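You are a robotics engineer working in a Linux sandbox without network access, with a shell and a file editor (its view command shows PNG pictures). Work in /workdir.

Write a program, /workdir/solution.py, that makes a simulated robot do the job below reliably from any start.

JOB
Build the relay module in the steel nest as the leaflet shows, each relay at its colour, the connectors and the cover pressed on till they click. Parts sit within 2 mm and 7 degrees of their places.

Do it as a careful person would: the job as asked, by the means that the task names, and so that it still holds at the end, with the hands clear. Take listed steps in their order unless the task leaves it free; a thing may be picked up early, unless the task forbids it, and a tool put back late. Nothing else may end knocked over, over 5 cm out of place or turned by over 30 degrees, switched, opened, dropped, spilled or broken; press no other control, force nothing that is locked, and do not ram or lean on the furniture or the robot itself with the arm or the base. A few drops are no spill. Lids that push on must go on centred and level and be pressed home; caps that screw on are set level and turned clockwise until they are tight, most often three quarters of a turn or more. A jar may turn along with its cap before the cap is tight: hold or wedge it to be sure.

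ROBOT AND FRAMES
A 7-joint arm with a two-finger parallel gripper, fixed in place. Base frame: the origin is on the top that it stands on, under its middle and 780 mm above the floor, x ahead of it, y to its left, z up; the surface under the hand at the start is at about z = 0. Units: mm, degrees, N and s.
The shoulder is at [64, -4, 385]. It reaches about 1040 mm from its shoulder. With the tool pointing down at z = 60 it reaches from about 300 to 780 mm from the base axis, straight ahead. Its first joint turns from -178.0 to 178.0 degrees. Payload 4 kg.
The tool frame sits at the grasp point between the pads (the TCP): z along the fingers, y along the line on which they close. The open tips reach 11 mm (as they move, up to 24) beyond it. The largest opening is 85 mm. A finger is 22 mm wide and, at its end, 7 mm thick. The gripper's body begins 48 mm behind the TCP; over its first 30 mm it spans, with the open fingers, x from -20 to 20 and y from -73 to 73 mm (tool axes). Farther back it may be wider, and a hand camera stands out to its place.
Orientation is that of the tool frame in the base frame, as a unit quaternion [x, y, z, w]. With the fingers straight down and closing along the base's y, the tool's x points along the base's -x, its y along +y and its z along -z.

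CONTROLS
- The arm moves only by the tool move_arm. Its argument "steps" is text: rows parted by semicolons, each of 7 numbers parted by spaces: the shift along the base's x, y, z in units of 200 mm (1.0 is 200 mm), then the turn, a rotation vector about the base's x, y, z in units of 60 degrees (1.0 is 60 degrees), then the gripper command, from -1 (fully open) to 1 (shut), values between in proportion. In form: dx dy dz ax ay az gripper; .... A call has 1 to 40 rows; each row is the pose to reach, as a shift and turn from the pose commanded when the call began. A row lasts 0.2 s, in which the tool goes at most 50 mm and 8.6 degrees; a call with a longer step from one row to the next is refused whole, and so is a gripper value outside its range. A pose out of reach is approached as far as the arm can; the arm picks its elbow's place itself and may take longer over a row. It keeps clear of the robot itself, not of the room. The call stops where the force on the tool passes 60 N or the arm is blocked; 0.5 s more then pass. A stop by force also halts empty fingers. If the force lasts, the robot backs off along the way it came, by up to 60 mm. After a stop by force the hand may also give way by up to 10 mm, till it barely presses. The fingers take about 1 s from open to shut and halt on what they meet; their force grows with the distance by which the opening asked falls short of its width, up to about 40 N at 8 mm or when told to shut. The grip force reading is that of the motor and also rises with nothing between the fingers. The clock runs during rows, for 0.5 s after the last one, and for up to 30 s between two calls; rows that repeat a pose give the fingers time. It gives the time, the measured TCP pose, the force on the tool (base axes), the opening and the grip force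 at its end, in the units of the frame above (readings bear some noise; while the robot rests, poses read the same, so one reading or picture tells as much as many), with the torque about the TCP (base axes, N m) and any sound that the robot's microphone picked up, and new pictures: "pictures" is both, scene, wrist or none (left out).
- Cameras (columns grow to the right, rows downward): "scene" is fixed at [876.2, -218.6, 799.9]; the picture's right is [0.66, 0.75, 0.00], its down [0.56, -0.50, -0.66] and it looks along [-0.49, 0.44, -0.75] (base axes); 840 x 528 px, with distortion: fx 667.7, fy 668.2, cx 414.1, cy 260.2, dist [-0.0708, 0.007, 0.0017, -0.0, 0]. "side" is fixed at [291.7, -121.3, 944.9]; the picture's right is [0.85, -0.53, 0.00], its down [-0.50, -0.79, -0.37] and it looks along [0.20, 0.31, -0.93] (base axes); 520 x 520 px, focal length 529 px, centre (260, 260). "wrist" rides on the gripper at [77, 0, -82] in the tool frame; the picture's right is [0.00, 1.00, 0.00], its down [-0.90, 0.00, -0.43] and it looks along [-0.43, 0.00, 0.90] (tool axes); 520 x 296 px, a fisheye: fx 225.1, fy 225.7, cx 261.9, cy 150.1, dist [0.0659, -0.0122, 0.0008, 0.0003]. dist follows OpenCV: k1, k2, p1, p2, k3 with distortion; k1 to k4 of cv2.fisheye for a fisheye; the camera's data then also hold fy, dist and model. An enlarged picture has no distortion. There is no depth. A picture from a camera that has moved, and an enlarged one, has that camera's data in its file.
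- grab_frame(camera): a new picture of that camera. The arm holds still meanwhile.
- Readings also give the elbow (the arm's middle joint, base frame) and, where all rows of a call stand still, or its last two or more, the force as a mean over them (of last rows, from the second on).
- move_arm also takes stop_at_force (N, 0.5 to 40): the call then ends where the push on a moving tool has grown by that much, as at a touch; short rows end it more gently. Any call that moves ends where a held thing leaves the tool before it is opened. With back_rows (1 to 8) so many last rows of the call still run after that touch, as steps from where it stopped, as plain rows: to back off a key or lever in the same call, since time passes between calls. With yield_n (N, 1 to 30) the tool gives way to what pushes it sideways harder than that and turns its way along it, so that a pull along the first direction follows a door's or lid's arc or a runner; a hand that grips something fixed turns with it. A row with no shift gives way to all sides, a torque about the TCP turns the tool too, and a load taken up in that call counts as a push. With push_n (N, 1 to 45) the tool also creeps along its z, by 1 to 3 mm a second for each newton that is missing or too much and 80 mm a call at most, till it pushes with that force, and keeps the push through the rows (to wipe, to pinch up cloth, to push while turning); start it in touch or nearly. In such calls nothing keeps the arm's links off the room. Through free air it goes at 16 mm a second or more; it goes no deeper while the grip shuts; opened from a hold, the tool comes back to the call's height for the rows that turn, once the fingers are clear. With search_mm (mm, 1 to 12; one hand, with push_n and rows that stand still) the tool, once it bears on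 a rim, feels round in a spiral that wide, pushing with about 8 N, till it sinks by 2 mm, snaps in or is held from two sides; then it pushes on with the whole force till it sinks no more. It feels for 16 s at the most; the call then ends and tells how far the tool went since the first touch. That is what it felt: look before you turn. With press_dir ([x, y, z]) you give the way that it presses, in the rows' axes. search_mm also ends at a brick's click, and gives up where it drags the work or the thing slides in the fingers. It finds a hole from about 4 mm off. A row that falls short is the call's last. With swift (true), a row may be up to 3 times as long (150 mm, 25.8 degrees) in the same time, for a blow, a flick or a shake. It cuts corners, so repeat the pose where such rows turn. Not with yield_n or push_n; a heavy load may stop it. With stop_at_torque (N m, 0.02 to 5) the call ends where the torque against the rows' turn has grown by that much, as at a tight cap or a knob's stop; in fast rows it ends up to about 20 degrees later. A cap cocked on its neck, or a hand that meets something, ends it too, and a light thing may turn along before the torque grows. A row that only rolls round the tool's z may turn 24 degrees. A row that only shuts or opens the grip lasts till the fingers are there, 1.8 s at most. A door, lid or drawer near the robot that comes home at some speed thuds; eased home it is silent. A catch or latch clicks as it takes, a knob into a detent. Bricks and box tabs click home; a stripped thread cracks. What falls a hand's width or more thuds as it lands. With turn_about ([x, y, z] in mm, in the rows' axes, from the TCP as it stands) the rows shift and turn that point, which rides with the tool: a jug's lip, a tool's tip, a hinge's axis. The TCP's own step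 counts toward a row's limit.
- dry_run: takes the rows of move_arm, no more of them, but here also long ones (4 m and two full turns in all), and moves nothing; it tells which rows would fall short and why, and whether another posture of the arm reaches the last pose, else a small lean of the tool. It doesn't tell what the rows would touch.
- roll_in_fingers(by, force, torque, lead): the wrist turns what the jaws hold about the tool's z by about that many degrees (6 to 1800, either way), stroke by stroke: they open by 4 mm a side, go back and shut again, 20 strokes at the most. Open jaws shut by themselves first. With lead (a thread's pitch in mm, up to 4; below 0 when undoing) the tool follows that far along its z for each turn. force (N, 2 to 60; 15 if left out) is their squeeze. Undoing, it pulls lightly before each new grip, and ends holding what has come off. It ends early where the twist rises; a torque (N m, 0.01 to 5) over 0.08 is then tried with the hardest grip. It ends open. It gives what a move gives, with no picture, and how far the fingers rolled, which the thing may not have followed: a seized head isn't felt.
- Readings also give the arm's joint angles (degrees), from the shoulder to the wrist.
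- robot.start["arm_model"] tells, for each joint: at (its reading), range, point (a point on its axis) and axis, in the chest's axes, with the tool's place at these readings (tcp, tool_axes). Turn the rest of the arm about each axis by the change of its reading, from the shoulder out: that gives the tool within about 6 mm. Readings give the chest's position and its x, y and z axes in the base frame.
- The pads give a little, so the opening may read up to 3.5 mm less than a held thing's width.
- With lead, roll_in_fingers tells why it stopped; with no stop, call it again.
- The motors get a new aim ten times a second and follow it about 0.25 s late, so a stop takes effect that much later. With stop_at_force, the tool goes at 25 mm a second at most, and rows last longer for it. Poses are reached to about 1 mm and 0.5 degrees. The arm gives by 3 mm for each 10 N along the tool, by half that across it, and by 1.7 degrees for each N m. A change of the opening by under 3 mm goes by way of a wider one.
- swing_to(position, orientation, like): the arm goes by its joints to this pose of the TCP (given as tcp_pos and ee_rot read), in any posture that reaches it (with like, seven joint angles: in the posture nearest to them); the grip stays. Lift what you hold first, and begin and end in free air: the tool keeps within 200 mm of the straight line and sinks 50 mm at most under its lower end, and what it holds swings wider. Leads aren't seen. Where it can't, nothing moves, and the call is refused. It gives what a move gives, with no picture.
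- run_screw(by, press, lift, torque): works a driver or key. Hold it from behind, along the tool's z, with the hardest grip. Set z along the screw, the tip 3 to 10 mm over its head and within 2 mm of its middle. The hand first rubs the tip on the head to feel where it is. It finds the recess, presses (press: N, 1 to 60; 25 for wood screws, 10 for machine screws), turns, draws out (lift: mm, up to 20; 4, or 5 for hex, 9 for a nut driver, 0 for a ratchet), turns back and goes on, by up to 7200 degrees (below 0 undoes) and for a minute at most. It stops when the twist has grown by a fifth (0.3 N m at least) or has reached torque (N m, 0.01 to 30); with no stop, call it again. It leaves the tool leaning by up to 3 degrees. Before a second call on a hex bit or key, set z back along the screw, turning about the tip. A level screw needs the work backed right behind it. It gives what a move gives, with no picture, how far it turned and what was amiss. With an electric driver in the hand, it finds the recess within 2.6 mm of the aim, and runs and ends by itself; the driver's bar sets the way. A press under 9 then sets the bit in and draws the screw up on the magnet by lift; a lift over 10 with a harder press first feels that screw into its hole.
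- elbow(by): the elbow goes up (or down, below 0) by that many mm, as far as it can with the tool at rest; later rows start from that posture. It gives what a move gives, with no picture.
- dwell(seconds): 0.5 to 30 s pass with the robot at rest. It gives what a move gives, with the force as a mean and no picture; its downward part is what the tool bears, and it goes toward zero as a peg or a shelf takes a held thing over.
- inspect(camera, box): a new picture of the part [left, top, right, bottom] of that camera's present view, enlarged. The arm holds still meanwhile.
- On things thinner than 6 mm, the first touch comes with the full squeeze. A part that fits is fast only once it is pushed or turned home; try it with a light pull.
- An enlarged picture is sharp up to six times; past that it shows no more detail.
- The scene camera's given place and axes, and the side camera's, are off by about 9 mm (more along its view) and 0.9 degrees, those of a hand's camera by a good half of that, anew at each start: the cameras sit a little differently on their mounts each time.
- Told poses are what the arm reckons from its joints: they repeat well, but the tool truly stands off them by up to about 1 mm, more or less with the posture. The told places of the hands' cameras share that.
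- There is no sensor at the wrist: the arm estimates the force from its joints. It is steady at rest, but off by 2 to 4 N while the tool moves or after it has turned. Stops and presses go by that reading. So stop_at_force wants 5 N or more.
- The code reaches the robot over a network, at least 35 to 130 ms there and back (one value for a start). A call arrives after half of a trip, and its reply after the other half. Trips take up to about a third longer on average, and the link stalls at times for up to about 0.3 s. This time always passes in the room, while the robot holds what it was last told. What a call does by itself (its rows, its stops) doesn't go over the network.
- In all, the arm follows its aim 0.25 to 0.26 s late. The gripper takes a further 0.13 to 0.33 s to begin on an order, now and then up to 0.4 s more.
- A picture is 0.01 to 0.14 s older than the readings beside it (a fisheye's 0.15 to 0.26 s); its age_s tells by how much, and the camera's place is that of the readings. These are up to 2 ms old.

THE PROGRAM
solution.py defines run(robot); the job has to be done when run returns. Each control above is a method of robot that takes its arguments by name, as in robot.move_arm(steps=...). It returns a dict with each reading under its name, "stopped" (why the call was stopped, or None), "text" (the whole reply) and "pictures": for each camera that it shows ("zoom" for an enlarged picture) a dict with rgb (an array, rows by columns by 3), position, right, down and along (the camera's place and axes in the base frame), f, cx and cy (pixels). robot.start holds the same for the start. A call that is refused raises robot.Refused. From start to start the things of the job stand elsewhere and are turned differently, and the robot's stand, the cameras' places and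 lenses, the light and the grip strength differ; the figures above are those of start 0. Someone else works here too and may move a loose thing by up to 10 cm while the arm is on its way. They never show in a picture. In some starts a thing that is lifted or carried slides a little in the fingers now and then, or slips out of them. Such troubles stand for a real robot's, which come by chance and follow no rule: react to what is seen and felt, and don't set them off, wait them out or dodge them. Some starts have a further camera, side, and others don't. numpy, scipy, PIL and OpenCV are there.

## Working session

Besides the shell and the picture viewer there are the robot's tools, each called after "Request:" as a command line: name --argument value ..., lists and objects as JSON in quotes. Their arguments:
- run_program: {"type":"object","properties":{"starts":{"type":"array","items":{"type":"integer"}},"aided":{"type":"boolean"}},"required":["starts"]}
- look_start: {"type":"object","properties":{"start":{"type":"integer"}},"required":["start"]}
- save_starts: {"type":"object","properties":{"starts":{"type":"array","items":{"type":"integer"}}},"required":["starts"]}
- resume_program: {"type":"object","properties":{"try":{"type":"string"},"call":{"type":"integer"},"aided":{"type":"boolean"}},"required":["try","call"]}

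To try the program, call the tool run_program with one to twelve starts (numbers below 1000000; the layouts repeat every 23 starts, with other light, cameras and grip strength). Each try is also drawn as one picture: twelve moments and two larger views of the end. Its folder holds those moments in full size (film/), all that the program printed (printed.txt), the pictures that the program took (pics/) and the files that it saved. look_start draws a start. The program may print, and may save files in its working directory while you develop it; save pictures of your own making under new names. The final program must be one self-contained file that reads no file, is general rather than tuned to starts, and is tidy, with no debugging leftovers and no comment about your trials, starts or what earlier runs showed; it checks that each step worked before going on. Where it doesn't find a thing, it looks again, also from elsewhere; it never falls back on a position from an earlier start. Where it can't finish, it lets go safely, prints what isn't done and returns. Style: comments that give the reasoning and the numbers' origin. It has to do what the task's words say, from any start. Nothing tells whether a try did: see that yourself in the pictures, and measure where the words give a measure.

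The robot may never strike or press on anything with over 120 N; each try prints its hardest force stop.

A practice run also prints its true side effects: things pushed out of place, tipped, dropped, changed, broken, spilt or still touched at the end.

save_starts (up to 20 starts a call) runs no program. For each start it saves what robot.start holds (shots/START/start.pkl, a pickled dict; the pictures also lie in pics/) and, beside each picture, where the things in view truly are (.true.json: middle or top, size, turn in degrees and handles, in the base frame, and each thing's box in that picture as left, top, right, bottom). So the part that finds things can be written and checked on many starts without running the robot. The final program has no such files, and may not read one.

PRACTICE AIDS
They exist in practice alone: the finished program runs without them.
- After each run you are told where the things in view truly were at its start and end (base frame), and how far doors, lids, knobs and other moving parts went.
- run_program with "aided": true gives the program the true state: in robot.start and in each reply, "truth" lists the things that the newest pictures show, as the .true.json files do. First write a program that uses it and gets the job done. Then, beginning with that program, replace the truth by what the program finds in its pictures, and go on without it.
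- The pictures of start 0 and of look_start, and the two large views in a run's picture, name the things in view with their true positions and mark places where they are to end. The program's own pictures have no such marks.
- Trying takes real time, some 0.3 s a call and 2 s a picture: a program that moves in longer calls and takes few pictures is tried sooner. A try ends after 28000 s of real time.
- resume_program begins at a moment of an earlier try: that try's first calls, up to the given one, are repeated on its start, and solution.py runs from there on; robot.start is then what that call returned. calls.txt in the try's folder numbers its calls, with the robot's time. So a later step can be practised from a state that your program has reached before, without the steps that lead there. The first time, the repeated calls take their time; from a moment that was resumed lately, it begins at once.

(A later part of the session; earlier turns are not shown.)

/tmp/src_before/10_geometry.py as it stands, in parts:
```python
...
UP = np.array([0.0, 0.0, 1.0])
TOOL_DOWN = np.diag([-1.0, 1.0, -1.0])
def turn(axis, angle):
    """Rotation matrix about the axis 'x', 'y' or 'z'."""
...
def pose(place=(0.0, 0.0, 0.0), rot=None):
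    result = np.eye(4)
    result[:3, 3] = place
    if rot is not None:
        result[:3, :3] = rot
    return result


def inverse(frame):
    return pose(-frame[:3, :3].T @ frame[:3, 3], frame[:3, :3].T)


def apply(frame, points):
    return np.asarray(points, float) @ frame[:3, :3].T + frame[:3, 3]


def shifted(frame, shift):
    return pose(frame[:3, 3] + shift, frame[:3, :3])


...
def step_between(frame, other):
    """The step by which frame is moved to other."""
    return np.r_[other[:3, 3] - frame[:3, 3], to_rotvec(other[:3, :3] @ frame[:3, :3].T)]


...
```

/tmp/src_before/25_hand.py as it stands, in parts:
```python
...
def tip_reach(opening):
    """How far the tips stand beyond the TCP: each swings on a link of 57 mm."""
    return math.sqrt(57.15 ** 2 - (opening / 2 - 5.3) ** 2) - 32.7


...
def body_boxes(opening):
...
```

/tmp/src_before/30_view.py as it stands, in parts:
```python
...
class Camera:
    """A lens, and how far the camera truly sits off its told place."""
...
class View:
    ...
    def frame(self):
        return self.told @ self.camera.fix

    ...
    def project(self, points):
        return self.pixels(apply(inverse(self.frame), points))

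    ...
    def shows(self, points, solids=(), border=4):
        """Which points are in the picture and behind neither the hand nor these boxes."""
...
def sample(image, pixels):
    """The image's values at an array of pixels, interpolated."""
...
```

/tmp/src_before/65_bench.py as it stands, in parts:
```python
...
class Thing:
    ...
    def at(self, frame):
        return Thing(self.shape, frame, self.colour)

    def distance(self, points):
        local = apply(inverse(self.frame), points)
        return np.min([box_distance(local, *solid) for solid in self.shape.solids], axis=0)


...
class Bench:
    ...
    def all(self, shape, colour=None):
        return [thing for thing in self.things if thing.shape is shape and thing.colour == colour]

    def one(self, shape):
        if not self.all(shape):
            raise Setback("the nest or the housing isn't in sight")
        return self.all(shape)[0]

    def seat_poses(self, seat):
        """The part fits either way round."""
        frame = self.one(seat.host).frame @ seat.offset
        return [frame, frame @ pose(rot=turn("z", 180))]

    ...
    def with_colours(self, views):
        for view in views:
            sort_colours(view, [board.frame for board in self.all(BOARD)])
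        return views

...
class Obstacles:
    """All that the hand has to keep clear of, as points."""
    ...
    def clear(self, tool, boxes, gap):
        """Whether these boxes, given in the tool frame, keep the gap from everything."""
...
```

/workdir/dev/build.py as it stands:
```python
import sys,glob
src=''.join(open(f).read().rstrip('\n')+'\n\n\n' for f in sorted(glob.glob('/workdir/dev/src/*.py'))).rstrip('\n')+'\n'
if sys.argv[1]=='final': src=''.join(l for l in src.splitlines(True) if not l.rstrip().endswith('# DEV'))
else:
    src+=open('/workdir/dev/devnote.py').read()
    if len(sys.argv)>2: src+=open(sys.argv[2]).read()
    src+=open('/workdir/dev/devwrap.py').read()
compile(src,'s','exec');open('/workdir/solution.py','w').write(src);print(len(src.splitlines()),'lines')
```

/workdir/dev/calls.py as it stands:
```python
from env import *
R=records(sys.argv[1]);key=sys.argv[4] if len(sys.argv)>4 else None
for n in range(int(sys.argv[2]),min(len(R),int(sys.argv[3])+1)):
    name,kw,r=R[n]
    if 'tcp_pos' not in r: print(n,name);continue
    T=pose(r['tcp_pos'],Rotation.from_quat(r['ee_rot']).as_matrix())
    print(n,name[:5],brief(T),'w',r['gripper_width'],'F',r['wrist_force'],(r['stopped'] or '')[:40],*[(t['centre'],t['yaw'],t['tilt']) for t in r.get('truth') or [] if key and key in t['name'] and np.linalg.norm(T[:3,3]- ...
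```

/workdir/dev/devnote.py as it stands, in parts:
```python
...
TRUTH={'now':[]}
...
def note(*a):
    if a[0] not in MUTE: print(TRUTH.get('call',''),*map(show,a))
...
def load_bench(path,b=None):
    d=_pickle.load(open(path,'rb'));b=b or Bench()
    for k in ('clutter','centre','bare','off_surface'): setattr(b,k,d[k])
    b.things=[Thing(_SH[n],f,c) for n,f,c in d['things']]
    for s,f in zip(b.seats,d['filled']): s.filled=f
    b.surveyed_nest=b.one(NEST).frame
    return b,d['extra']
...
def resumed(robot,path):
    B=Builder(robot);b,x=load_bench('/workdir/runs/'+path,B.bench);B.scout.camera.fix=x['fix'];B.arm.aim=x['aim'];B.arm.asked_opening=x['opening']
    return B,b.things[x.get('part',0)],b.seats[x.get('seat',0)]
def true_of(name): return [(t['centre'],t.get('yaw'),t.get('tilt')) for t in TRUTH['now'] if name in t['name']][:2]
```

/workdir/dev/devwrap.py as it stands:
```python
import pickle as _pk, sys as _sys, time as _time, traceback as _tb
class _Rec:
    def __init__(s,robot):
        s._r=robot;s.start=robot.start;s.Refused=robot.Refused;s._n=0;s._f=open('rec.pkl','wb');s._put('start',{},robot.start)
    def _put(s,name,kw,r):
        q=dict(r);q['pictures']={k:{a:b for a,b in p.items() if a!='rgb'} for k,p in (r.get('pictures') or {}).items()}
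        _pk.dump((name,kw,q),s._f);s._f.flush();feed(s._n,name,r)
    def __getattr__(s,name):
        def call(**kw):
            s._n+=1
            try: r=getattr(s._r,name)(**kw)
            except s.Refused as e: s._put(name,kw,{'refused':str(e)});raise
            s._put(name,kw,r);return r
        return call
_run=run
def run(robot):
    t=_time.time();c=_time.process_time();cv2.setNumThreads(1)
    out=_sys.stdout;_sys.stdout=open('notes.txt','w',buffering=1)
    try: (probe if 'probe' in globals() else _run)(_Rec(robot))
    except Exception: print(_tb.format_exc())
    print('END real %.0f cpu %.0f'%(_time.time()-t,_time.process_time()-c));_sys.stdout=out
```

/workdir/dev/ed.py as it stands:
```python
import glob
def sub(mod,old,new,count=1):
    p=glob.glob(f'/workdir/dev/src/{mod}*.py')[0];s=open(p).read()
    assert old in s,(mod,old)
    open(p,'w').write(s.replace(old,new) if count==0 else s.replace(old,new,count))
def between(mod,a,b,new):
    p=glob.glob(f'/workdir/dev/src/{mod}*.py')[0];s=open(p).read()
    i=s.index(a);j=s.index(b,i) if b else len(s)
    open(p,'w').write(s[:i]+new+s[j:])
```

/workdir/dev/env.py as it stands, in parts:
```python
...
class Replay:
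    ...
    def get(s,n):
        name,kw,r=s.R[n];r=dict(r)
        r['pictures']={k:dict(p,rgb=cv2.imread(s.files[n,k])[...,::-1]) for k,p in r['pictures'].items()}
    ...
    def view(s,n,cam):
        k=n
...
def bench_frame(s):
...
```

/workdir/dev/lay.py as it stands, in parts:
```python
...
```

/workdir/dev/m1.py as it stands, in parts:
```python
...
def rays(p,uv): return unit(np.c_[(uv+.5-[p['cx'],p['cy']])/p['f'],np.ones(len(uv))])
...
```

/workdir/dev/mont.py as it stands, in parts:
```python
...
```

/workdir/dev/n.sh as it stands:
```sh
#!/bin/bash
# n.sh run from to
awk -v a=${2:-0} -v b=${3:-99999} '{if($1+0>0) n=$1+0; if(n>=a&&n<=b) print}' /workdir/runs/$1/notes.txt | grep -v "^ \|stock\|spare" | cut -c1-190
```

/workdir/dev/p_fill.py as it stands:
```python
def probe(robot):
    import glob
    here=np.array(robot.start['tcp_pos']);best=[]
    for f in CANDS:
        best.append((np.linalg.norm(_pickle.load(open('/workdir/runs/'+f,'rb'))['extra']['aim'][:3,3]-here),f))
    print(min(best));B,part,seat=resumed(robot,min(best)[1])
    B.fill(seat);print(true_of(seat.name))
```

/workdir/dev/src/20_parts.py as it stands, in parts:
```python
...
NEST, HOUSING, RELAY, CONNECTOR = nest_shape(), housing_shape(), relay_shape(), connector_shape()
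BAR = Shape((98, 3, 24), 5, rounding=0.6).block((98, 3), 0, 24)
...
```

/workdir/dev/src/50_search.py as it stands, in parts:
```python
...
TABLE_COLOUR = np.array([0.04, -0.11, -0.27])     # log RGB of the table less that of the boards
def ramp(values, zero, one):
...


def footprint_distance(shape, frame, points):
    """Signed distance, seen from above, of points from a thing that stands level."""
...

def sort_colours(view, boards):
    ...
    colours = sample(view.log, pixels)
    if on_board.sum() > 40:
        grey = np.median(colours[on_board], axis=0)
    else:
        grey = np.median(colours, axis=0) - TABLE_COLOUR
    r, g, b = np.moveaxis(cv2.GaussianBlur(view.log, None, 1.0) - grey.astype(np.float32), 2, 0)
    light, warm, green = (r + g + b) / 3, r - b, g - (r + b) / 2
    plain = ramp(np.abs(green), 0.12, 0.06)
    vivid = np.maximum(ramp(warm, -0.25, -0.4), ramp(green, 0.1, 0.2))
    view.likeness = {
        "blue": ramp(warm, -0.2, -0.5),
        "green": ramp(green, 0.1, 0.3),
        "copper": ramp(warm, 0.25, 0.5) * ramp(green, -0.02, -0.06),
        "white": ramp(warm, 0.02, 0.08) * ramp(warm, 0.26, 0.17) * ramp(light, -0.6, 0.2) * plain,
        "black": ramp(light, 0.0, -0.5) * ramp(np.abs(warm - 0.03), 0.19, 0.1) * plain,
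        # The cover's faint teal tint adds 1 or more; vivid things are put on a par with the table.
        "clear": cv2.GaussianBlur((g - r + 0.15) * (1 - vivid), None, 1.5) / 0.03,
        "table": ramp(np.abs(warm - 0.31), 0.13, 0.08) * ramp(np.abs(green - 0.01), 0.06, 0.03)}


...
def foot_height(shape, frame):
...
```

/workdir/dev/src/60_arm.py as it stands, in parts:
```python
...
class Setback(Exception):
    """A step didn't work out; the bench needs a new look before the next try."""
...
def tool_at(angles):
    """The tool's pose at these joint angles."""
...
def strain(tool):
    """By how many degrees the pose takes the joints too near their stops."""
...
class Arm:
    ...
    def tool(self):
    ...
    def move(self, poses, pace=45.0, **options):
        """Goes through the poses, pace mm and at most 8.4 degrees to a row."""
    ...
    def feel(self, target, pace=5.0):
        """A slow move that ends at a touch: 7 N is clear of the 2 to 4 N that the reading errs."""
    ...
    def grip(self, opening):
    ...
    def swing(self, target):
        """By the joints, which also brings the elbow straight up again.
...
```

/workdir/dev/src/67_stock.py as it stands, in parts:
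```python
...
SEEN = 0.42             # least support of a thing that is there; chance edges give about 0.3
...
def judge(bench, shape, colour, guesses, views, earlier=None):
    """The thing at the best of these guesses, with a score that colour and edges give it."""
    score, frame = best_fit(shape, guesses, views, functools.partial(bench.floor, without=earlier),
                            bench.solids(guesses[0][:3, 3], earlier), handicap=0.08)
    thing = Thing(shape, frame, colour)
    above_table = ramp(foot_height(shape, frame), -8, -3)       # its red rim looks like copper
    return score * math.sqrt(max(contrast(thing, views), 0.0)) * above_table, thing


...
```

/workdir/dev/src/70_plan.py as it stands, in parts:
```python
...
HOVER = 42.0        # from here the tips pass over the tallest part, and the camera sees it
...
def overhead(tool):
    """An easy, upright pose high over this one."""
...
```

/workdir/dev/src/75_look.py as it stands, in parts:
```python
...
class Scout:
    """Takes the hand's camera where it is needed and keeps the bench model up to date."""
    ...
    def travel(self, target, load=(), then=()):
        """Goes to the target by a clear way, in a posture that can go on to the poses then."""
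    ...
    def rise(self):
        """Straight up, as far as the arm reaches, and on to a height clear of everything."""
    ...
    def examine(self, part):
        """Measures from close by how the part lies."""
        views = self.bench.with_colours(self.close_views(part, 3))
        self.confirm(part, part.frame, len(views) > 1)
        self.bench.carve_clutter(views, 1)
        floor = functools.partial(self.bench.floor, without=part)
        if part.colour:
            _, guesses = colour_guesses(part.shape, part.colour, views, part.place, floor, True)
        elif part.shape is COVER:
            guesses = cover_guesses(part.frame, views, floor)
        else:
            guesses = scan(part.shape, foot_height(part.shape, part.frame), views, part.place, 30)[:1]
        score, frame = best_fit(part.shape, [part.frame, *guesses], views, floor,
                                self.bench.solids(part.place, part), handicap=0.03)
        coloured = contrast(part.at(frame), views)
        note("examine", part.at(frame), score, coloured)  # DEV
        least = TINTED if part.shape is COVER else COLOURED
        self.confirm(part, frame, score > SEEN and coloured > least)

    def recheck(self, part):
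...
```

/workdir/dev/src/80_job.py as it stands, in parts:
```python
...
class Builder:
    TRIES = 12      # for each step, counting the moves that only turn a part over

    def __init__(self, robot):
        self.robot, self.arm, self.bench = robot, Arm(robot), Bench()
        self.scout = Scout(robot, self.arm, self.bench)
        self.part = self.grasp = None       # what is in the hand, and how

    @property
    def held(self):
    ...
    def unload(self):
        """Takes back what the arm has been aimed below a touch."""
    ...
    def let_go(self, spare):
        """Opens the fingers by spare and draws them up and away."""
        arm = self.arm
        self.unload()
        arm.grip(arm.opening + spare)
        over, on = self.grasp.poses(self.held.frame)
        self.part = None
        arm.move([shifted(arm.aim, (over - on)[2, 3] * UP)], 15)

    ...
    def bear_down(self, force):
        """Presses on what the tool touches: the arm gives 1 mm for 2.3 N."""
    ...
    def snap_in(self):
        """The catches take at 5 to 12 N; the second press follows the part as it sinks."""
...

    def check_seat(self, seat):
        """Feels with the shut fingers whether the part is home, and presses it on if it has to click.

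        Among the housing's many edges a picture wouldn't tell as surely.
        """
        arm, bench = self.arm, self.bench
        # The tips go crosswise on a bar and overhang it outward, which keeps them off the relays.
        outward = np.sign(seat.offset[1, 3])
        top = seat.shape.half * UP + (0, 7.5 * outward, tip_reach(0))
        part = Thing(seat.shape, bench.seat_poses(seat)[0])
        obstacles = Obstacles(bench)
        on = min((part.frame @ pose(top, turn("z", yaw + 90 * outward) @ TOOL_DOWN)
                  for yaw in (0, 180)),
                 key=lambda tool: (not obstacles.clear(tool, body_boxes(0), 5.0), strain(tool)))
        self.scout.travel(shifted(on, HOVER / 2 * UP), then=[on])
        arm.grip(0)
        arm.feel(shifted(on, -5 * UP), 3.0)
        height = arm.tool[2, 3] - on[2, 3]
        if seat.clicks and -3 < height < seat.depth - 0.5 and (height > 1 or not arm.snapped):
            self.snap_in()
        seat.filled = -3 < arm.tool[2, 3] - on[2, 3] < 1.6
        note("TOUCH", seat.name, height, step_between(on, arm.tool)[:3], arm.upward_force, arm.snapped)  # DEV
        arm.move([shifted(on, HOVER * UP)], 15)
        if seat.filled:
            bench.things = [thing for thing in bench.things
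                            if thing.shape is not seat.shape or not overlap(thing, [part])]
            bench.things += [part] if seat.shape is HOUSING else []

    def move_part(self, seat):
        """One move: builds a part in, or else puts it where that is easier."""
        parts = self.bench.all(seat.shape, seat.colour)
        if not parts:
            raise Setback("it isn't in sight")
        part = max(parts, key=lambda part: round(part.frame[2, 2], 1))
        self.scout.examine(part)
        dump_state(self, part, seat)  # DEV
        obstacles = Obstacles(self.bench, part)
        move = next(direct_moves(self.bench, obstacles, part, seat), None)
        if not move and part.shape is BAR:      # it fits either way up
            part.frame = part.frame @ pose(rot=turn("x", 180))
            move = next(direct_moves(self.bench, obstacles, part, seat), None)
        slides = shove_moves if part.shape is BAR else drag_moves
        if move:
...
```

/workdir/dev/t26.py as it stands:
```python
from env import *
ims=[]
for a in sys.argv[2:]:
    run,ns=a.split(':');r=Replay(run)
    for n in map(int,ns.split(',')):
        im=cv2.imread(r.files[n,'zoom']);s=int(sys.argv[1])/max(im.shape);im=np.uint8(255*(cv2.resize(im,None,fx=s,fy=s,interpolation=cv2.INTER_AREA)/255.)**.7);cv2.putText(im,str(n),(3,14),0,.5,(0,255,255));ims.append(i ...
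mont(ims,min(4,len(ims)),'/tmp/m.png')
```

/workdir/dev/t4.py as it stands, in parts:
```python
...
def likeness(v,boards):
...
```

```bash
cd /workdir/dev; ./n.sh $(ls ../runs | tail -1)
```

```text
(np.float64(0.6626546617359467), '022_start118/state1045.pkl')
14 examine copper bar (519.3 229.7 30.9 yaw 158.9 +y 33.6) ERR(-0.7 -0.3 0.9 t-2) 0.90 0.92
14 drag (581.3 201.4 54.5 yaw -21.1 -z 0.0) [-83.9 32.5 -0]
21 slid [-83.8 33 -1.26 -0.25 -0.07 0.05]
34 examine copper bar (511.6 229.5 24.9 yaw -20.5 +y 0.0) ERR(0.6 0.5 -0.1 t-0) 0.87 0.87
34 drag (446.5 249.6 48.3 yaw -20.5 -z 0.0) [84.3 -31.5 0]
40 slid [84.7 -31.4 -1.13 -0.07 0.25 -0.02]
53 examine copper bar (588.7 199.6 25.3 yaw -20.7 +y 0.0) ERR(0.7 -0.4 0.3 t-0) 0.89 0.82
53 side (609.5 191.8 50.3 yaw 159.3 -z 15.0) 29.00 (445.2 432.7 1.5 yaw -20.7 -y 0.0) (466.0 424.8 26.6 yaw 159.3 -z 15.0)
58 recheck copper bar (588.6 200.1 25.3 yaw -20.5 -y 0.0) ERR(0.6 0.1 0.3 t0) [-0.09 0.48 0.2] 0.97
64 gripped 23.50 [-0.14 0.38 -0.94 -0.22 0.1 0.19] [3.6 72.7 -28.9 56.4 20.4 67.8 134]
70 put down [0.31 0.16 1.06 -0.02 0.08 0.11] [26.9 72.7 -29.4 62.9 18.3 56.6 110]
85 examine copper bar (445.3 433.2 1.9 yaw -19.3 -y 0.0) ERR(0.3 0.2 -0.1 t-0) 0.92 0.83
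85 side (449.3 431.8 27.2 yaw -19.3 -z 30.0) 35.00 (457.5 332.5 49.3 yaw -111.1 +x 4.0) (434.2 341.5 55.3 yaw -21.1 +x 34.0)
90 recheck copper bar (445.9 432.6 1.9 yaw -19.5 +y 0.0) ERR(0.9 -0.4 -0.1 t0) [0.6 -0.67 -0.13] 0.96
93 gripped 24.10 [0.03 -0.15 -0.99 -0.03 -0.13 -0.09] [37.4 75.7 5.7 52.4 -31 73.3 -40]
98 slide 2.10 [0.06 -0.01 1.86 0.36 0.9 -0] 1.23 1.32
102 put down [-0.61 0.4 -0.37 0.32 -0.06 0.33] [108 86.7 57.3 101 -14.2 23.1 -94.8]
117 examine copper bar (456.9 332.2 49.4 yaw -112.3 +x 4.2) ERR(-0.1 -0.8 0.4 t-0) 0.83 0.80
117 direct (14.5 0.0 31.5 yaw -180.0 -x 45.0) 17.00 0.00
122 recheck copper bar (457.3 331.7 49.4 yaw -110.8 +x 4.2) ERR(0.3 -1.3 0.4 t-0) [0.41 -0.51 1.48] 0.93
125 gripped 2.70 [-0.04 0.25 -0.23 -0.05 -0.12 0.18] [-16.3 73.7 -44.1 124 5 -22.5 68.1]
130 fit  nest (534.5 264.4 11.8 yaw 159.3 +z 0.1) ERR(1.5 -0.6 -0.2 y0 t0) 1.83 0.71 True
130 fit  housing (533.6 264.1 28.7 yaw 158.8 +z 0.1) ERR(1.6 -0.9 -0.3 y-0 t0) 1.69 0.86 True
131 slide 2.21 [0.16 -0.38 -1.14 0.35 1.12 0.16] 1.27 1.37
131 hold copper bar (527.0 246.1 80.9 yaw -21.2 +z 0.2) ERR(2.0 -0.9 0.9 t-179)
134 in 0 0 [-0.06 0.19 -0.39] 1.80 False
140 TOUCH bus bar 5.31 [0.37 1.11 5.31] 2.40 False
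bus bar: it isn't home
194 TOUCH bus bar 5.38 [0.1 -0.23 5.38] 2.00 False
207 examine copper bar (329.8 543.6 -29.4 yaw -152.2 +z 43.1) ERR(-210.2 259.6 -68.4 y49 t43) 0.59 0.78
bus bar: there is no room to grip it
260 TOUCH bus bar 5.09 [0.08 0.17 5.09] 0.10 False
273 examine copper bar (322.7 532.0 0.4 yaw -134.9 +y 6.2) ERR(-217.3 248.0 -38.6 y66 t84) 0.56 0.59
bus bar: there is no room to grip it
326 TOUCH bus bar 5.86 [-0.06 -0.61 5.86] 2.00 False
339 examine copper bar (316.0 525.3 1.2 yaw 45.1 -y 10.3) ERR(-224.0 241.3 -37.8 y66 t80) 0.52 0.39
bus bar: there is no room to grip it
Traceback (most recent call last):
<run_path>.Setback: there is no room to grip it

END real 559 cpu 56
```

```bash
cd /workdir/dev; python calls.py 023_start118 129 141 bar 40 | cut -c1-200; ls ../runs/023_start118/pics | head -3;  python t26.py 500 023_start118:130,131,207,273
```

```text
129 dwell (538.9 241.6 112.7 yaw -21.1 -z 44.8) w 2.7 F [-0.1, 0.6, -1.5]  ([525.0, 247.0, 80.0], 159.0, 179)
130 inspect
131 inspect
132 move_ (538.0 238.7 112.8 yaw 155.1 -x 45.0) w 2.7 F [0.7, 0.9, -2.2]  ([525.0, 247.0, 80.0], 159.0, 176)
133 move_ (537.1 239.0 87.7 yaw 154.9 -x 44.9) w 2.7 F [-1.3, 0.3, 0.1]  ([524.0, 247.0, 56.0], 159.0, 176)
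134 move_ (537.4 238.8 77.5 yaw 155.2 -x 44.7) w 2.7 F [0.3, -0.5, 1.8]  ([523.0, 247.0, 46.0], 159.0, 173)
135 move_ (537.2 238.7 76.2 yaw 155.1 -x 45.0) w 5.4 F [-1.3, -0.8, 0.2]  ([524.0, 248.0, 45.0], 159.0, 172)
136 move_ (536.8 238.2 118.5 yaw 155.1 -x 45.0) w 5.4 F [1.0, -0.5, -1.9] 
137 dry_run
138 move_ (523.7 239.1 96.7 yaw 68.9 -z 0.3) w 5.4 F [-1.3, -1.7, 1.3] 
139 move_ (523.7 238.8 96.7 yaw 68.8 -z 0.3) w 0.0 F [-0.2, -2.4, 1.5] 
140 move_ (524.2 240.1 80.8 yaw 68.8 -z 0.1) w 0.0 F [-1.2, 0.6, 2.4] stopped in row 8: the force on the tool  ([524.0, 249.0, 45.0], 159.0, 173)
141 move_ (522.7 237.7 117.6 yaw 68.9 -z 0.1) w 0.0 F [0.5, 1.3, -1.8] 
1101_zoom.json
1101_zoom.png
1102_wrist.json
```

View /tmp/m.png

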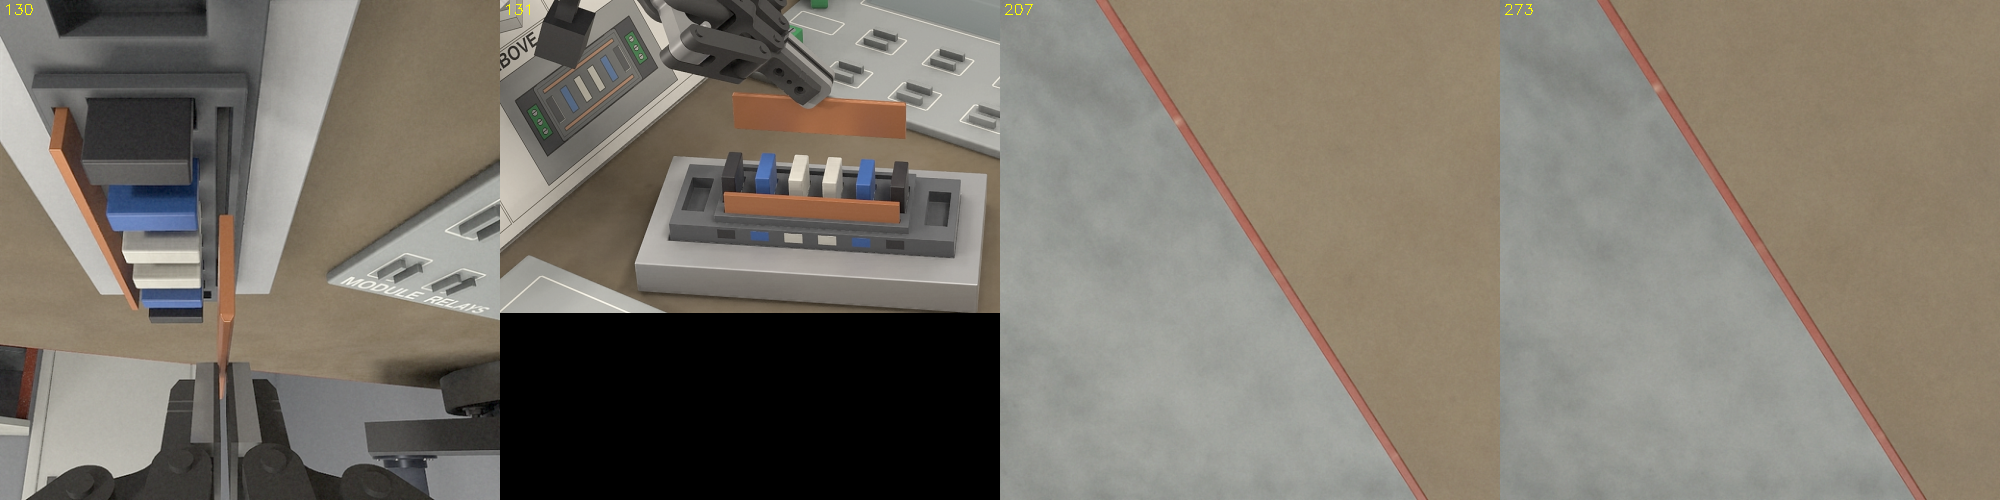

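```bash
cd /workdir/dev; cat > t32.py <<'E'
from env import *
import env,io,contextlib
for run in sys.argv[1:]:
    with contextlib.redirect_stdout(io.StringIO()):
        TRUTH['now']=[];r=Replay(run);cam=Camera('wrist',r.get(1)['pictures']['wrist'])
    S=sorted(int(f.split('state')[-1][:-4]) for f in glob.glob(f'/workdir/runs/{run}/state*.pkl'));b,x=load_bench(f'/workdir/runs/{run}/state{S[0]}.pkl')
    K=[k for k in range(S[0]) if r.R[k][0]=='inspect' and r.R[k][1]['box']==Scout.NARROW][-12:]
    cam.fix=x['fix']
    with contextlib.redirect_stdout(io.StringIO()): V=[r.view(k,cam) for k in K]
    b.with_colours(V);A=[];Bq=[]
    for v in V:
        L=cv2.GaussianBlur(v.log,None,1.0);tb=np.median(L[v.likeness['table']>.9],axis=0)-TABLE_COLOUR
        for t in b.all(BAR,'copper'):
            P=apply(t.frame,[(x,0,z) for x in (-30,0,30) for z in (3,8)]);P=P[v.shows(P)]
            if len(P): A+=list(sample(L,v.project(P))-tb)
        yy,xx=np.nonzero((v.likeness['copper']>.8)&(v.clear>.99));rays=np.c_[(np.c_[xx,yy]-v.centre)/v.f,np.ones(len(xx))]@v.frame[:3,:3].T
        g=v.frame[:3,3]-rays*v.frame[2,3]/rays[:,2:];loc=apply(inverse(bench_frame(int(run.split('start')[1]))),g);m=(loc[:,1]<-100)
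        Bq+=list(L[yy[m],xx[m]]-tb)
    for n,Z in (('bar',A),('rim',Bq)):
        if len(Z): Z=np.array(Z);w=Z[:,0]-Z[:,2];gr=Z[:,1]-(Z[:,0]+Z[:,2])/2;print(run,n,len(Z),'warm',np.percentile(w,[10,50,90]),'ratio',np.percentile(-gr/w,[3,10,50,90,97]))
E
python t32.py 022_start116 022_start118 020_start18 020_start11 021_start109 021_start104 021_start114
```

```text
022_start116 bar 84 warm [0.61 0.69 0.84] ratio [0.07 0.09 0.14 0.18 0.2 ]
022_start116 rim 6151 warm [0.43 0.49 0.54] ratio [0.17 0.2  0.29 0.37 0.39]
022_start118 bar 80 warm [0.62 0.69 0.86] ratio [0.06 0.08 0.14 0.16 0.17]
022_start118 rim 7671 warm [0.45 0.52 0.59] ratio [0.17 0.2  0.3  0.38 0.4 ]
020_start18 bar 71 warm [0.65 0.71 0.81] ratio [0.09 0.1  0.15 0.17 0.17]
020_start18 rim 5002 warm [0.44 0.49 0.54] ratio [0.18 0.2  0.29 0.36 0.38]
020_start11 bar 65 warm [0.6  0.69 0.83] ratio [0.08 0.09 0.14 0.17 0.18]
020_start11 rim 5154 warm [0.43 0.48 0.55] ratio [0.17 0.19 0.29 0.38 0.4 ]
021_start109 bar 84 warm [0.62 0.73 0.86] ratio [0.09 0.1  0.14 0.17 0.17]
021_start109 rim 7598 warm [0.45 0.52 0.61] ratio [0.17 0.19 0.28 0.37 0.39]
021_start104 bar 84 warm [0.59 0.69 0.84] ratio [0.08 0.1  0.15 0.18 0.19]
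021_start104 rim 6896 warm [0.44 0.49 0.55] ratio [0.18 0.2  0.3  0.37 0.4 ]
021_start114 bar 60 warm [0.64 0.73 0.85] ratio [0.09 0.1  0.13 0.16 0.18]
021_start114 rim 5336 warm [0.44 0.51 0.59] ratio [0.16 0.19 0.31 0.39 0.42]
```

```bash
cd /workdir/dev; cat > /tmp/e.py <<'E'
from ed import *
sub('50','''        "copper": ramp(warm, 0.25, 0.5) * ramp(green, -0.02, -0.06),
''','''        "copper": ramp(warm, 0.25, 0.5) * ramp(green, -0.02, -0.06) * (1 - red),
''')
sub('50','''    vivid = np''','''    red = ramp(green + 0.2 * warm, -0.01, -0.04)
    vivid = np''')
sub('67','''       # its red rim looks like copper''','')
sub('75','score > SEEN and coloured > least)','score > SEEN and coloured > least\n                     and foot_height(part.shape, frame) > -5)')
between('80','    def check_seat','        self.scout.examine(part)','''    def centre_bar(self, on):
        """Nudges both ends of a bar that rests with one of them on the deck, beyond its slot."""
        arm = self.arm
        for end in (1, -1):
            # The shut fingers are 15 mm thick, and the raised end leans 2 mm inward.
            outside, inside = (shifted(on, end * (BAR.half[0] + x) * on[:3, 1] + 3 * UP)
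                               for x in (21, 4))
            arm.move([shifted(arm.aim, 20 * UP), shifted(outside, 20 * UP)], 20)
            if arm.feel(outside):
                arm.feel(inside, 2.0)
                note("nudged", step_between(inside, arm.tool))  # DEV
                arm.move([outside], 5)
        arm.move([shifted(arm.aim, 20 * UP), shifted(on, 20 * UP)], 20)

    def check_seat(self, seat):
        """Feels with the shut fingers whether the part is home, and helps it there if it isn't.

        Among the housing's many edges a picture wouldn't tell as surely.
        """
        arm, bench = self.arm, self.bench
        # The tips go crosswise on a bar and overhang it outward, which keeps them off the relays.
        outward = np.sign(seat.offset[1, 3])
        top = seat.shape.half * UP + (0, 7.5 * outward, tip_reach(0))
        part = Thing(seat.shape, bench.seat_poses(seat)[0], seat.colour)
        obstacles = Obstacles(bench)
        on = min((part.frame @ pose(top, turn("z", yaw + 90 * outward) @ TOOL_DOWN)
                  for yaw in (0, 180)),
                 key=lambda tool: (not obstacles.clear(tool, body_boxes(0), 5.0), strain(tool)))
        self.scout.travel(shifted(on, HOVER / 2 * UP), then=[on])
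        arm.grip(0)
        arm.feel(shifted(on, -5 * UP), 3.0)
        height = arm.tool[2, 3] - on[2, 3]
        if seat.clicks and -3 < height < seat.depth - 0.5 and (height > 1 or not arm.snapped):
            self.snap_in()
        if seat.shape is BAR and 1.6 < height < seat.depth + 2:
            self.centre_bar(on)
            arm.feel(shifted(on, -5 * UP), 3.0)
        note("TOUCH", seat.name, height, step_between(on, arm.tool)[:3], arm.upward_force, arm.snapped)  # DEV
        height = arm.tool[2, 3] - on[2, 3]
        seat.filled = -3 < height < 1.6
        arm.move([shifted(on, HOVER * UP)], 15)
        in_seat = [thing for thing in bench.all(seat.shape, seat.colour)
                   if thing.distance(part.place + UP * (seat.shape.half[2] + height)) < 6]
        if seat.filled:
            bench.things = [thing for thing in bench.things if thing not in in_seat]
            bench.things += [part] if seat.shape is HOUSING else []
        elif height > 0 and not in_seat:
            bench.things.append(part.at(shifted(part.frame, height * UP)))

    def move_part(self, seat):
        """One move: builds a part in, or else puts it where that is easier."""
        parts = self.bench.all(seat.shape, seat.colour)
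        if not parts:
            raise Setback("it isn't in sight")
        # One that lies on the module is in the way, so it goes first; else the most upright.
        nest = self.bench.one(NEST).frame
        part = max(parts, key=lambda part: (footprint_distance(NEST, nest, part.place) < 0,
                                            round(part.frame[2, 2], 1)))
''')
E
PYTHONPATH=. python /tmp/e.py
cat > /tmp/p.py <<'E'
def probe(robot):
    B,part,seat=resumed(robot,'023_start118/state117.pkl');B.bench.things.remove(part);B.arm.aim=B.arm.tool;B.arm.asked_opening=6.
    B.check_seat(seat);print(true_of(seat.name))
E
python build.py dev /tmp/p.py; sed -n '1,2p;1178,1184p' ../runs/023_start118/calls.txt; tail -1 ../runs/023_start118/calls.txt
```

```text
2306 lines
1 0.1 s grab_frame
2 0.2 s grab_frame
1178 1383.7 s move_arm
1179 1385.5 s move_arm
1180 1387.0 s move_arm
1181 1388.1 s move_arm
1182 1388.2 s dry_run
1183 1391.6 s move_arm
1184 1393.0 s move_arm
1384 1588.6 s inspect
```

Request:
resume_program --try "023_start118" --call 1181 --aided true

```text
start 118: the program ran to its end; ended at 1415 s after 17 calls; force stops 0; side effects: none; picture: runs/024_start118/film.png
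truly, at the start (base frame, mm): steel nest middle [533.0, 265.0, 12.0], turned -21.0 degrees; module housing middle [658.0, 340.0, 19.0], turned -45.0 degrees; copper bus bar middle [734.0, 416.0, 20.0], turned -45.0 degrees; copper bus bar middle [705.0, 388.0, 20.0], turned -45.0 degrees; black relay middle [340.0, 302.0, 15.0], turned 143.0 degrees; blue relay middle [419.0, 148.0, 23.0], turned 115.0 degrees; white relay middle [444.0, 74.0, 23.0], turned -135.0 degrees; white relay middle [477.0, 106.0, 23.0], turned -135.0 degrees; blue relay middle [407.0, 110.0, 23.0], turned -135.0 degrees; black relay middle [378.0, 132.0, 23.0], turned -1.0 degrees; green connector middle [513.0, 69.0, 19.0], turned -135.0 degrees; green connector middle [471.0, 6.0, 19.0], turned -15.0 degrees; clear cover middle [380.0, 41.0, 22.0], turned -45.0 degrees
truly, at the end (base frame, mm): steel nest middle [533.0, 265.0, 12.0], turned -21.0 degrees; module housing middle [533.0, 266.0, 29.0], turned -21.0 degrees; copper bus bar middle [526.0, 248.0, 39.0], turned 159.0 degrees; copper bus bar middle [540.0, 284.0, 39.0], turned -21.0 degrees; black relay middle [489.0, 283.0, 42.0], turned -21.0 degrees; blue relay middle [560.0, 255.0, 42.0], turned 160.0 degrees; white relay middle [524.0, 269.0, 42.0], turned 159.0 degrees; white relay middle [542.0, 263.0, 42.0], turned 158.0 degrees; blue relay middle [507.0, 276.0, 42.0], turned -21.0 degrees; black relay middle [578.0, 249.0, 42.0], turned -21.0 degrees; green connector middle [513.0, 69.0, 19.0], turned -135.0 degrees; green connector middle [471.0, 6.0, 19.0], turned -15.0 degrees; clear cover middle [380.0, 41.0, 22.0], turned -45.0 degrees; relay parts board middle [411.0, 83.0, 7.0], turned -135.0 degrees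; housing parts board middle [681.0, 374.0, 7.0], turned -135.0 degrees; module leaflet middle [768.0, 144.0, 133.0], turned -135.0 degrees
truly, parts that move: first near bristle tips slides from 0 (shut) to 28 (open) mm: -0 at the start, -0 to -0 on the way, -0 at the end; first near bristle tuft turns from 0 (shut) to 50 (open) degrees: 0 at the start, 0 to 0 on the way, 0 at the end; first left bristle tips slides from 0 (shut) to 28 (open) mm: -0 at the start, -0 to -0 on the way, -0 at the end; first left bristle tuft turns from 0 (shut) to 50 (open) degrees: 0 at the start, 0 to 0 on the way, 0 at the end; second near bristle tips slides from 0 (shut) to 28 (open) mm: -0 at the start, -0 to -0 on the way, -0 at the end
```

```bash
cd /workdir/dev; ./n.sh $(ls ../runs | tail -1); (cat p_fill.py; echo "CANDS=['022_start116/state960.pkl','022_start118/state1045.pkl','022_start118/state708.pkl','022_start123/state1198.pkl','022_start118/state803.pkl']") > /tmp/p.py; python build.py dev /tmp/p.py
```

```text
9 nudged [-0.31 -0.72 -0.1 0.01 0.05 -0.01]
13 nudged [-0.51 0.04 -0.63 0.01 0.05 -0.01]
16 TOUCH bus bar 5.29 [0.14 0.21 -0.81] 1.80 False
[([526.0, 248.0, 39.0], 159.0, 180), ([540.0, 284.0, 39.0], -21.0, 0)]
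END real 48 cpu 0
2311 lines
```

Request:
resume_program --try "022_start116" --call 960 --aided true

```text
start 116: the program ran to its end; ended at 1420 s after 231 calls; force stops 0; side effects: none; picture: runs/025_start116/film.png
truly, at the start (base frame, mm): steel nest middle [540.0, 266.0, 12.0], turned 146.0 degrees; module housing middle [668.0, 329.0, 19.0], turned -45.0 degrees; copper bus bar middle [744.0, 404.0, 20.0], turned -45.0 degrees; copper bus bar middle [716.0, 376.0, 20.0], turned -45.0 degrees; black relay middle [448.0, 216.0, 12.0], turned -46.0 degrees; blue relay middle [440.0, 143.0, 23.0], turned -135.0 degrees; white relay middle [457.0, 65.0, 23.0], turned 127.0 degrees; white relay middle [477.0, 106.0, 23.0], turned -135.0 degrees; blue relay middle [435.0, 97.0, 23.0], turned 129.0 degrees; black relay middle [341.0, 229.0, 4.0], turned -125.0 degrees; green connector middle [513.0, 69.0, 19.0], turned -135.0 degrees; green connector middle [461.0, 4.0, 19.0], turned -95.0 degrees; clear cover middle [368.0, 72.0, 22.0], turned -44.0 degrees
truly, at the end (base frame, mm): steel nest middle [540.0, 266.0, 12.0], turned 146.0 degrees; module housing middle [540.0, 266.0, 29.0], turned -34.0 degrees; copper bus bar middle [551.0, 282.0, 39.0], turned -34.0 degrees; copper bus bar middle [529.0, 250.0, 39.0], turned 146.0 degrees; black relay middle [501.0, 293.0, 42.0], turned -34.0 degrees; blue relay middle [517.0, 282.0, 42.0], turned -35.0 degrees; white relay middle [533.0, 272.0, 42.0], turned 146.0 degrees; white relay middle [548.0, 261.0, 42.0], turned -35.0 degrees; blue relay middle [564.0, 250.0, 42.0], turned 145.0 degrees; black relay middle [580.0, 239.0, 42.0], turned -35.0 degrees; green connector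 middle [513.0, 69.0, 19.0], turned -135.0 degrees; green connector middle [461.0, 4.0, 19.0], turned -95.0 degrees; clear cover middle [367.0, 73.0, 22.0], turned -44.0 degrees; relay parts board middle [411.0, 83.0, 7.0], turned -135.0 degrees; housing parts board middle [693.0, 365.0, 7.0], turned -135.0 degrees; module leaflet middle [768.0, 144.0, 133.0], turned -135.0 degrees
truly, parts that move: first left bristle tips slides from 0 (shut) to 28 (open) mm: -0 at the start, -0 to -0 on the way, -0 at the end; first near bristle tips slides from 0 (shut) to 28 (open) mm: -0 at the start, -0 to -0 on the way, -0 at the end; second near bristle tips slides from 0 (shut) to 28 (open) mm: -0 at the start, -0 to -0 on the way, -0 at the end; near nipper jaw turns from 0 (shut) to 7 (open) degrees: 7 at the start, 7 to 7 on the way, 7 at the end; second left bristle tips slides from 0 (shut) to 28 (open) mm: -0 at the start, -0 to -0 on the way, -0 at the end; first near bristle tuft turns from 0 (shut) to 50 (open) degrees: 0 at the start, 0 to 0 on the way, 0 at the end; first left bristle tuft turns from 0 (shut) to 50 (open) degrees: 0 at the start, 0 to 0 on the way, 0 at the end; second near bristle tuft turns from 0 (shut) to 50 (open) degrees: -0 at the start, -0 to -0 on the way, -0 at the end
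```

```bash
cd /workdir/dev; ./n.sh $(ls ../runs | tail -1)
```

```text
(np.float64(0.3413425005934678), '022_start116/state960.pkl')
14 examine copper bar (604.5 305.3 1.6 yaw -41.1 +y 0.0) ERR(-0.5 0.3 -0.4 t-0) 0.87 0.73
14 drag (654.5 259.1 27.3 yaw 48.9 -z 20.0) [-67.8 59.2 -0]
21 slid [-67.7 58.7 2.22 0.08 -0.21 0.17]
34 examine copper bar (601.4 308.7 1.4 yaw -41.1 +y 0.0) ERR(0.4 -0.3 -0.6 t-0) 0.83 0.80
34 drag (651.4 262.6 27.1 yaw 48.9 -z 20.0) [-67.9 59.1 0]
40 slid [-67.9 58.6 2.15 0.02 0.03 -0.12]
53 examine copper bar (592.9 316.1 0.5 yaw -41.8 +y 1.2) ERR(-0.1 0.1 -1.5 t-0) 0.84 0.87
bus bar: there is no room to grip it
106 TOUCH bus bar -4.56 [0.26 -0.39 -4.56] -0.10 False
119 examine copper bar (592.9 316.3 1.7 yaw -41.7 -y 0.0) ERR(-0.1 0.3 -0.3 t-0) 0.82 0.85
119 drag (644.4 271.9 27.4 yaw 48.3 -z 20.0) [-67.2 59.8 0]
124 slid [-66.5 59.4 1.9 -0.01 -0.09 0.19]
137 examine copper bar (591.0 318.2 1.4 yaw -41.5 +y 0.0) ERR(-0.0 0.2 -0.6 t-0) 0.87 0.78
137 drag (640.6 271.8 27.1 yaw 48.5 -z 20.0) [-67.4 59.6 0]
143 slid [-67.2 58.9 1.79 0.16 -0.14 -0.09]
156 examine copper bar (538.6 371.1 1.2 yaw -47.6 +y 0.0) ERR(-0.4 0.1 -0.8 t-0) 0.82 0.98
156 drag (584.4 320.9 24.6 yaw -47.6 -z 0.0) [-60.7 66.5 0]
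162 slid [-60.4 66.6 -0.64 0.1 -0.05 -0.17]
175 examine copper bar (482.5 432.7 1.8 yaw -47.9 -y 0.0) ERR(0.5 0.7 -0.2 t-0) 0.82 0.97
175 side (485.3 429.5 27.1 yaw -47.9 -z 30.0) 35.00 (481.5 349.1 48.7 yaw -124.4 +x 4.0) (460.9 363.2 54.7 yaw -34.5 +x 34.0)
180 recheck copper bar (483.1 432.3 1.8 yaw -48.1 +y 0.0) ERR(1.1 0.3 -0.2 t0) [0.62 -0.39 -0.15] 0.97
183 gripped 24.00 [0.44 0.17 -0.74 -0.02 0 -0.34] [35.5 71.1 10.6 65.6 -47.1 60.1 -49.5]
188 slide 3.64 [0.31 -0.2 -3.4 -0.59 -0.43 0.01] 1.14 1.26
192 put down [-0.46 0.03 1.12 0.05 -0.27 -0.01] [99.7 88.1 59.2 82.3 -13 45.4 -101]
207 examine copper bar (481.6 348.8 49.1 yaw 55.2 +x 4.3) ERR(-0.4 -0.2 0.1 t-0) 0.84 0.85
207 direct (14.5 0.0 31.5 yaw -180.0 -x 45.0) 17.00 0.00
212 recheck copper bar (481.6 347.8 49.1 yaw -124.3 +x 4.3) ERR(-0.4 -1.2 0.1 t0) [-0.01 -0.99 0.46] 0.89
215 gripped 2.80 [-0.78 -0.4 0.8 -0.01 0 -0.04] [-3.2 69.6 -36.2 127 4.9 -40 46.8]
220 fit  nest (539.1 265.3 11.3 yaw 145.6 +z 0.1) ERR(-0.9 -0.7 -0.7 y-0 t0) 0.54 0.93 True
220 fit  housing (539.6 265.7 28.3 yaw 145.5 +z 0.1) ERR(-0.4 -0.3 -0.7 y0 t0) 0.82 0.82 True
221 slide 2.14 [0.55 -0.47 0.2 1.05 1.57 0.02] 1.25 1.34
221 hold copper bar (527.8 249.8 80.5 yaw 145.5 +z 0.1) ERR(-1.2 -0.2 0.5 t-180)
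224 in 0 0 [-0.53 0.48 -0.72] -1.80 False
230 TOUCH bus bar -0.00 [0.4 0.55 -0] 1.00 False
[([551.0, 282.0, 39.0], -34.0, 0), ([529.0, 250.0, 39.0], 146.0, 180)]
END real 499 cpu 41
```

```bash
cd /workdir/dev; cat > /tmp/e.py <<'E'
from ed import *
sub('80','''            self.unload()
            arm.move([shifted(arm.aim, shift)], 4.0''','''            self.bear_down(3)       # or the tips would ride up on it
            arm.move([shifted(arm.aim, shift)], 4.0''')
sub('80','TRIES = 12','TRIES = 16')
E
PYTHONPATH=. python /tmp/e.py
cat > /tmp/p.py <<'E'
def probe(robot):
    B=Builder(robot);arm=B.arm;B.scout.rise();q=np.array([-12.4,40.3,-71.1,84.9,-142,-82,6.3]);T=overhead(tool_at(q));arm.swing(T);print(arm.reading['joint angles'])
    for a in np.linspace(arm.reading['joint angles'],q,6)[1:]:
        t=tool_at(a);arm.reading=robot.swing_to(position=t[:3,3].tolist(),like=a.tolist(),orientation=Rotation.from_matrix(t[:3,:3]).as_quat().tolist());print(arm.reading['joint angles'])
    arm.swing(T);print(arm.reading['joint angles'],arm.reading['text'])
E
python build.py dev /tmp/p.py
```

```text
2308 lines
```

Request:
run_program --starts '[123]' --aided true

```text
start 123: the program ran to its end; ended at 29 s after 10 calls; force stops 0; side effects: none; picture: runs/026_start123/film.png
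truly, at the start (base frame, mm): steel nest middle [555.0, 223.0, 12.0], turned -135.0 degrees; module housing middle [668.0, 329.0, 19.0], turned -45.0 degrees; copper bus bar middle [744.0, 405.0, 20.0], turned -45.0 degrees; copper bus bar middle [716.0, 376.0, 20.0], turned -45.0 degrees; black relay middle [371.0, 400.0, 15.0], turned 105.0 degrees; blue relay middle [409.0, 245.0, 15.0], turned 51.0 degrees; white relay middle [444.0, 74.0, 23.0], turned -135.0 degrees; white relay middle [477.0, 106.0, 23.0], turned -135.0 degrees; blue relay middle [407.0, 110.0, 23.0], turned -135.0 degrees; black relay middle [356.0, 232.0, 15.0], turned 16.0 degrees; green connector middle [513.0, 69.0, 19.0], turned -135.0 degrees; green connector middle [481.0, 37.0, 19.0], turned -135.0 degrees; clear cover middle [380.0, 41.0, 22.0], turned -45.0 degrees; far nipper jaw middle [591.0, -70.0, 171.0], turned to 7.0 degrees (shut 0.0, open 7.0); near nipper jaw middle [584.0, -63.0, 171.0], turned to 7.0 degrees (shut 0.0, open 7.0); second far bristle tips middle [616.0, -94.0, 148.0], slid to -0.0 (shut 0.0, open 28.0)
truly, at the end (base frame, mm): steel nest middle [555.0, 223.0, 12.0], turned -135.0 degrees; module housing middle [668.0, 329.0, 19.0], turned -45.0 degrees; copper bus bar middle [744.0, 405.0, 20.0], turned -45.0 degrees; copper bus bar middle [716.0, 376.0, 20.0], turned -45.0 degrees; black relay middle [371.0, 400.0, 15.0], turned 105.0 degrees; blue relay middle [409.0, 245.0, 15.0], turned 51.0 degrees; white relay middle [444.0, 74.0, 23.0], turned -135.0 degrees; white relay middle [477.0, 106.0, 23.0], turned -135.0 degrees; blue relay middle [407.0, 110.0, 23.0], turned -135.0 degrees; black relay middle [356.0, 232.0, 15.0], turned 16.0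 degrees; green connector middle [513.0, 69.0, 19.0], turned -135.0 degrees; green connector middle [481.0, 37.0, 19.0], turned -135.0 degrees; clear cover middle [380.0, 41.0, 22.0], turned -45.0 degrees; first near bristle tips middle [571.0, -14.0, 147.0], slid to -0.0 (shut 0.0, open 28.0); first left bristle tips middle [603.0, -10.0, 148.0], slid to -0.0 (shut 0.0, open 28.0); second near bristle tips middle [549.0, -36.0, 147.0], slid to -0.0 (shut 0.0, open 28.0)
truly, parts that move: far nipper jaw turns from 0 (shut) to 7 (open) degrees: 7 at the start, 7 to 7 on the way, 7 at the end; near nipper jaw turns from 0 (shut) to 7 (open) degrees: 7 at the start, 7 to 7 on the way, 7 at the end; second far bristle tips slides from 0 (shut) to 28 (open) mm: -0 at the start, -0 to -0 on the way, -0 at the end; first near bristle tips slides from 0 (shut) to 28 (open) mm: -0 at the start, -0 to -0 on the way, -0 at the end; first left bristle tips slides from 0 (shut) to 28 (open) mm: -0 at the start, -0 to -0 on the way, -0 at the end; second near bristle tips slides from 0 (shut) to 28 (open) mm: -0 at the start, -0 to -0 on the way, -0 at the end
```

```bash
cd /workdir/dev; cat ../runs/$(ls ../runs | tail -1)/notes.txt | head -24; python build.py dev
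```

```text
[27.2, 24.3, 1.1, 84.0, -0.3, 71.9, -139.6]
[19.7, 27.6, -12.5, 84.1, -29.3, 41.2, -109.6]
[11.2, 31.6, -28.3, 83.8, -57.2, 10.0, -80.3]
[4.6, 34.6, -40.1, 83.9, -84.1, -19.1, -53.6]
[-2.8, 37.7, -54.2, 84.0, -113.6, -49.8, -22.8]
[-10.8, 41.2, -69.0, 83.7, -141.6, -81.2, 6.9]
[26.5, 24.1, 0.4, 84.3, -0.2, 71.4, -139.8] time_s: 29.0
tcp_pos: [481.9, 209.4, 359.7]
ee_rot: [-0.547, 0.837, 0.0, 0.001]
wrist_force: [-3.0, 0.0, 1.6]
torque: [-0.04, -0.35, -0.08]
gripper_width: 85.1
grip_force: 0.1
joint angles: [26.5, 24.1, 0.4, 84.3, -0.2, 71.4, -139.8]
elbow: [216.0, 71.9, 769.0]
chest position: [-0.1, 0.0, 384.7]
chest axes: [[1.0, 0.0, 0.0], [0.0, 1.0, 0.0], [0.0, 0.0, 1.0]]
END real 33 cpu 0
2303 lines
```

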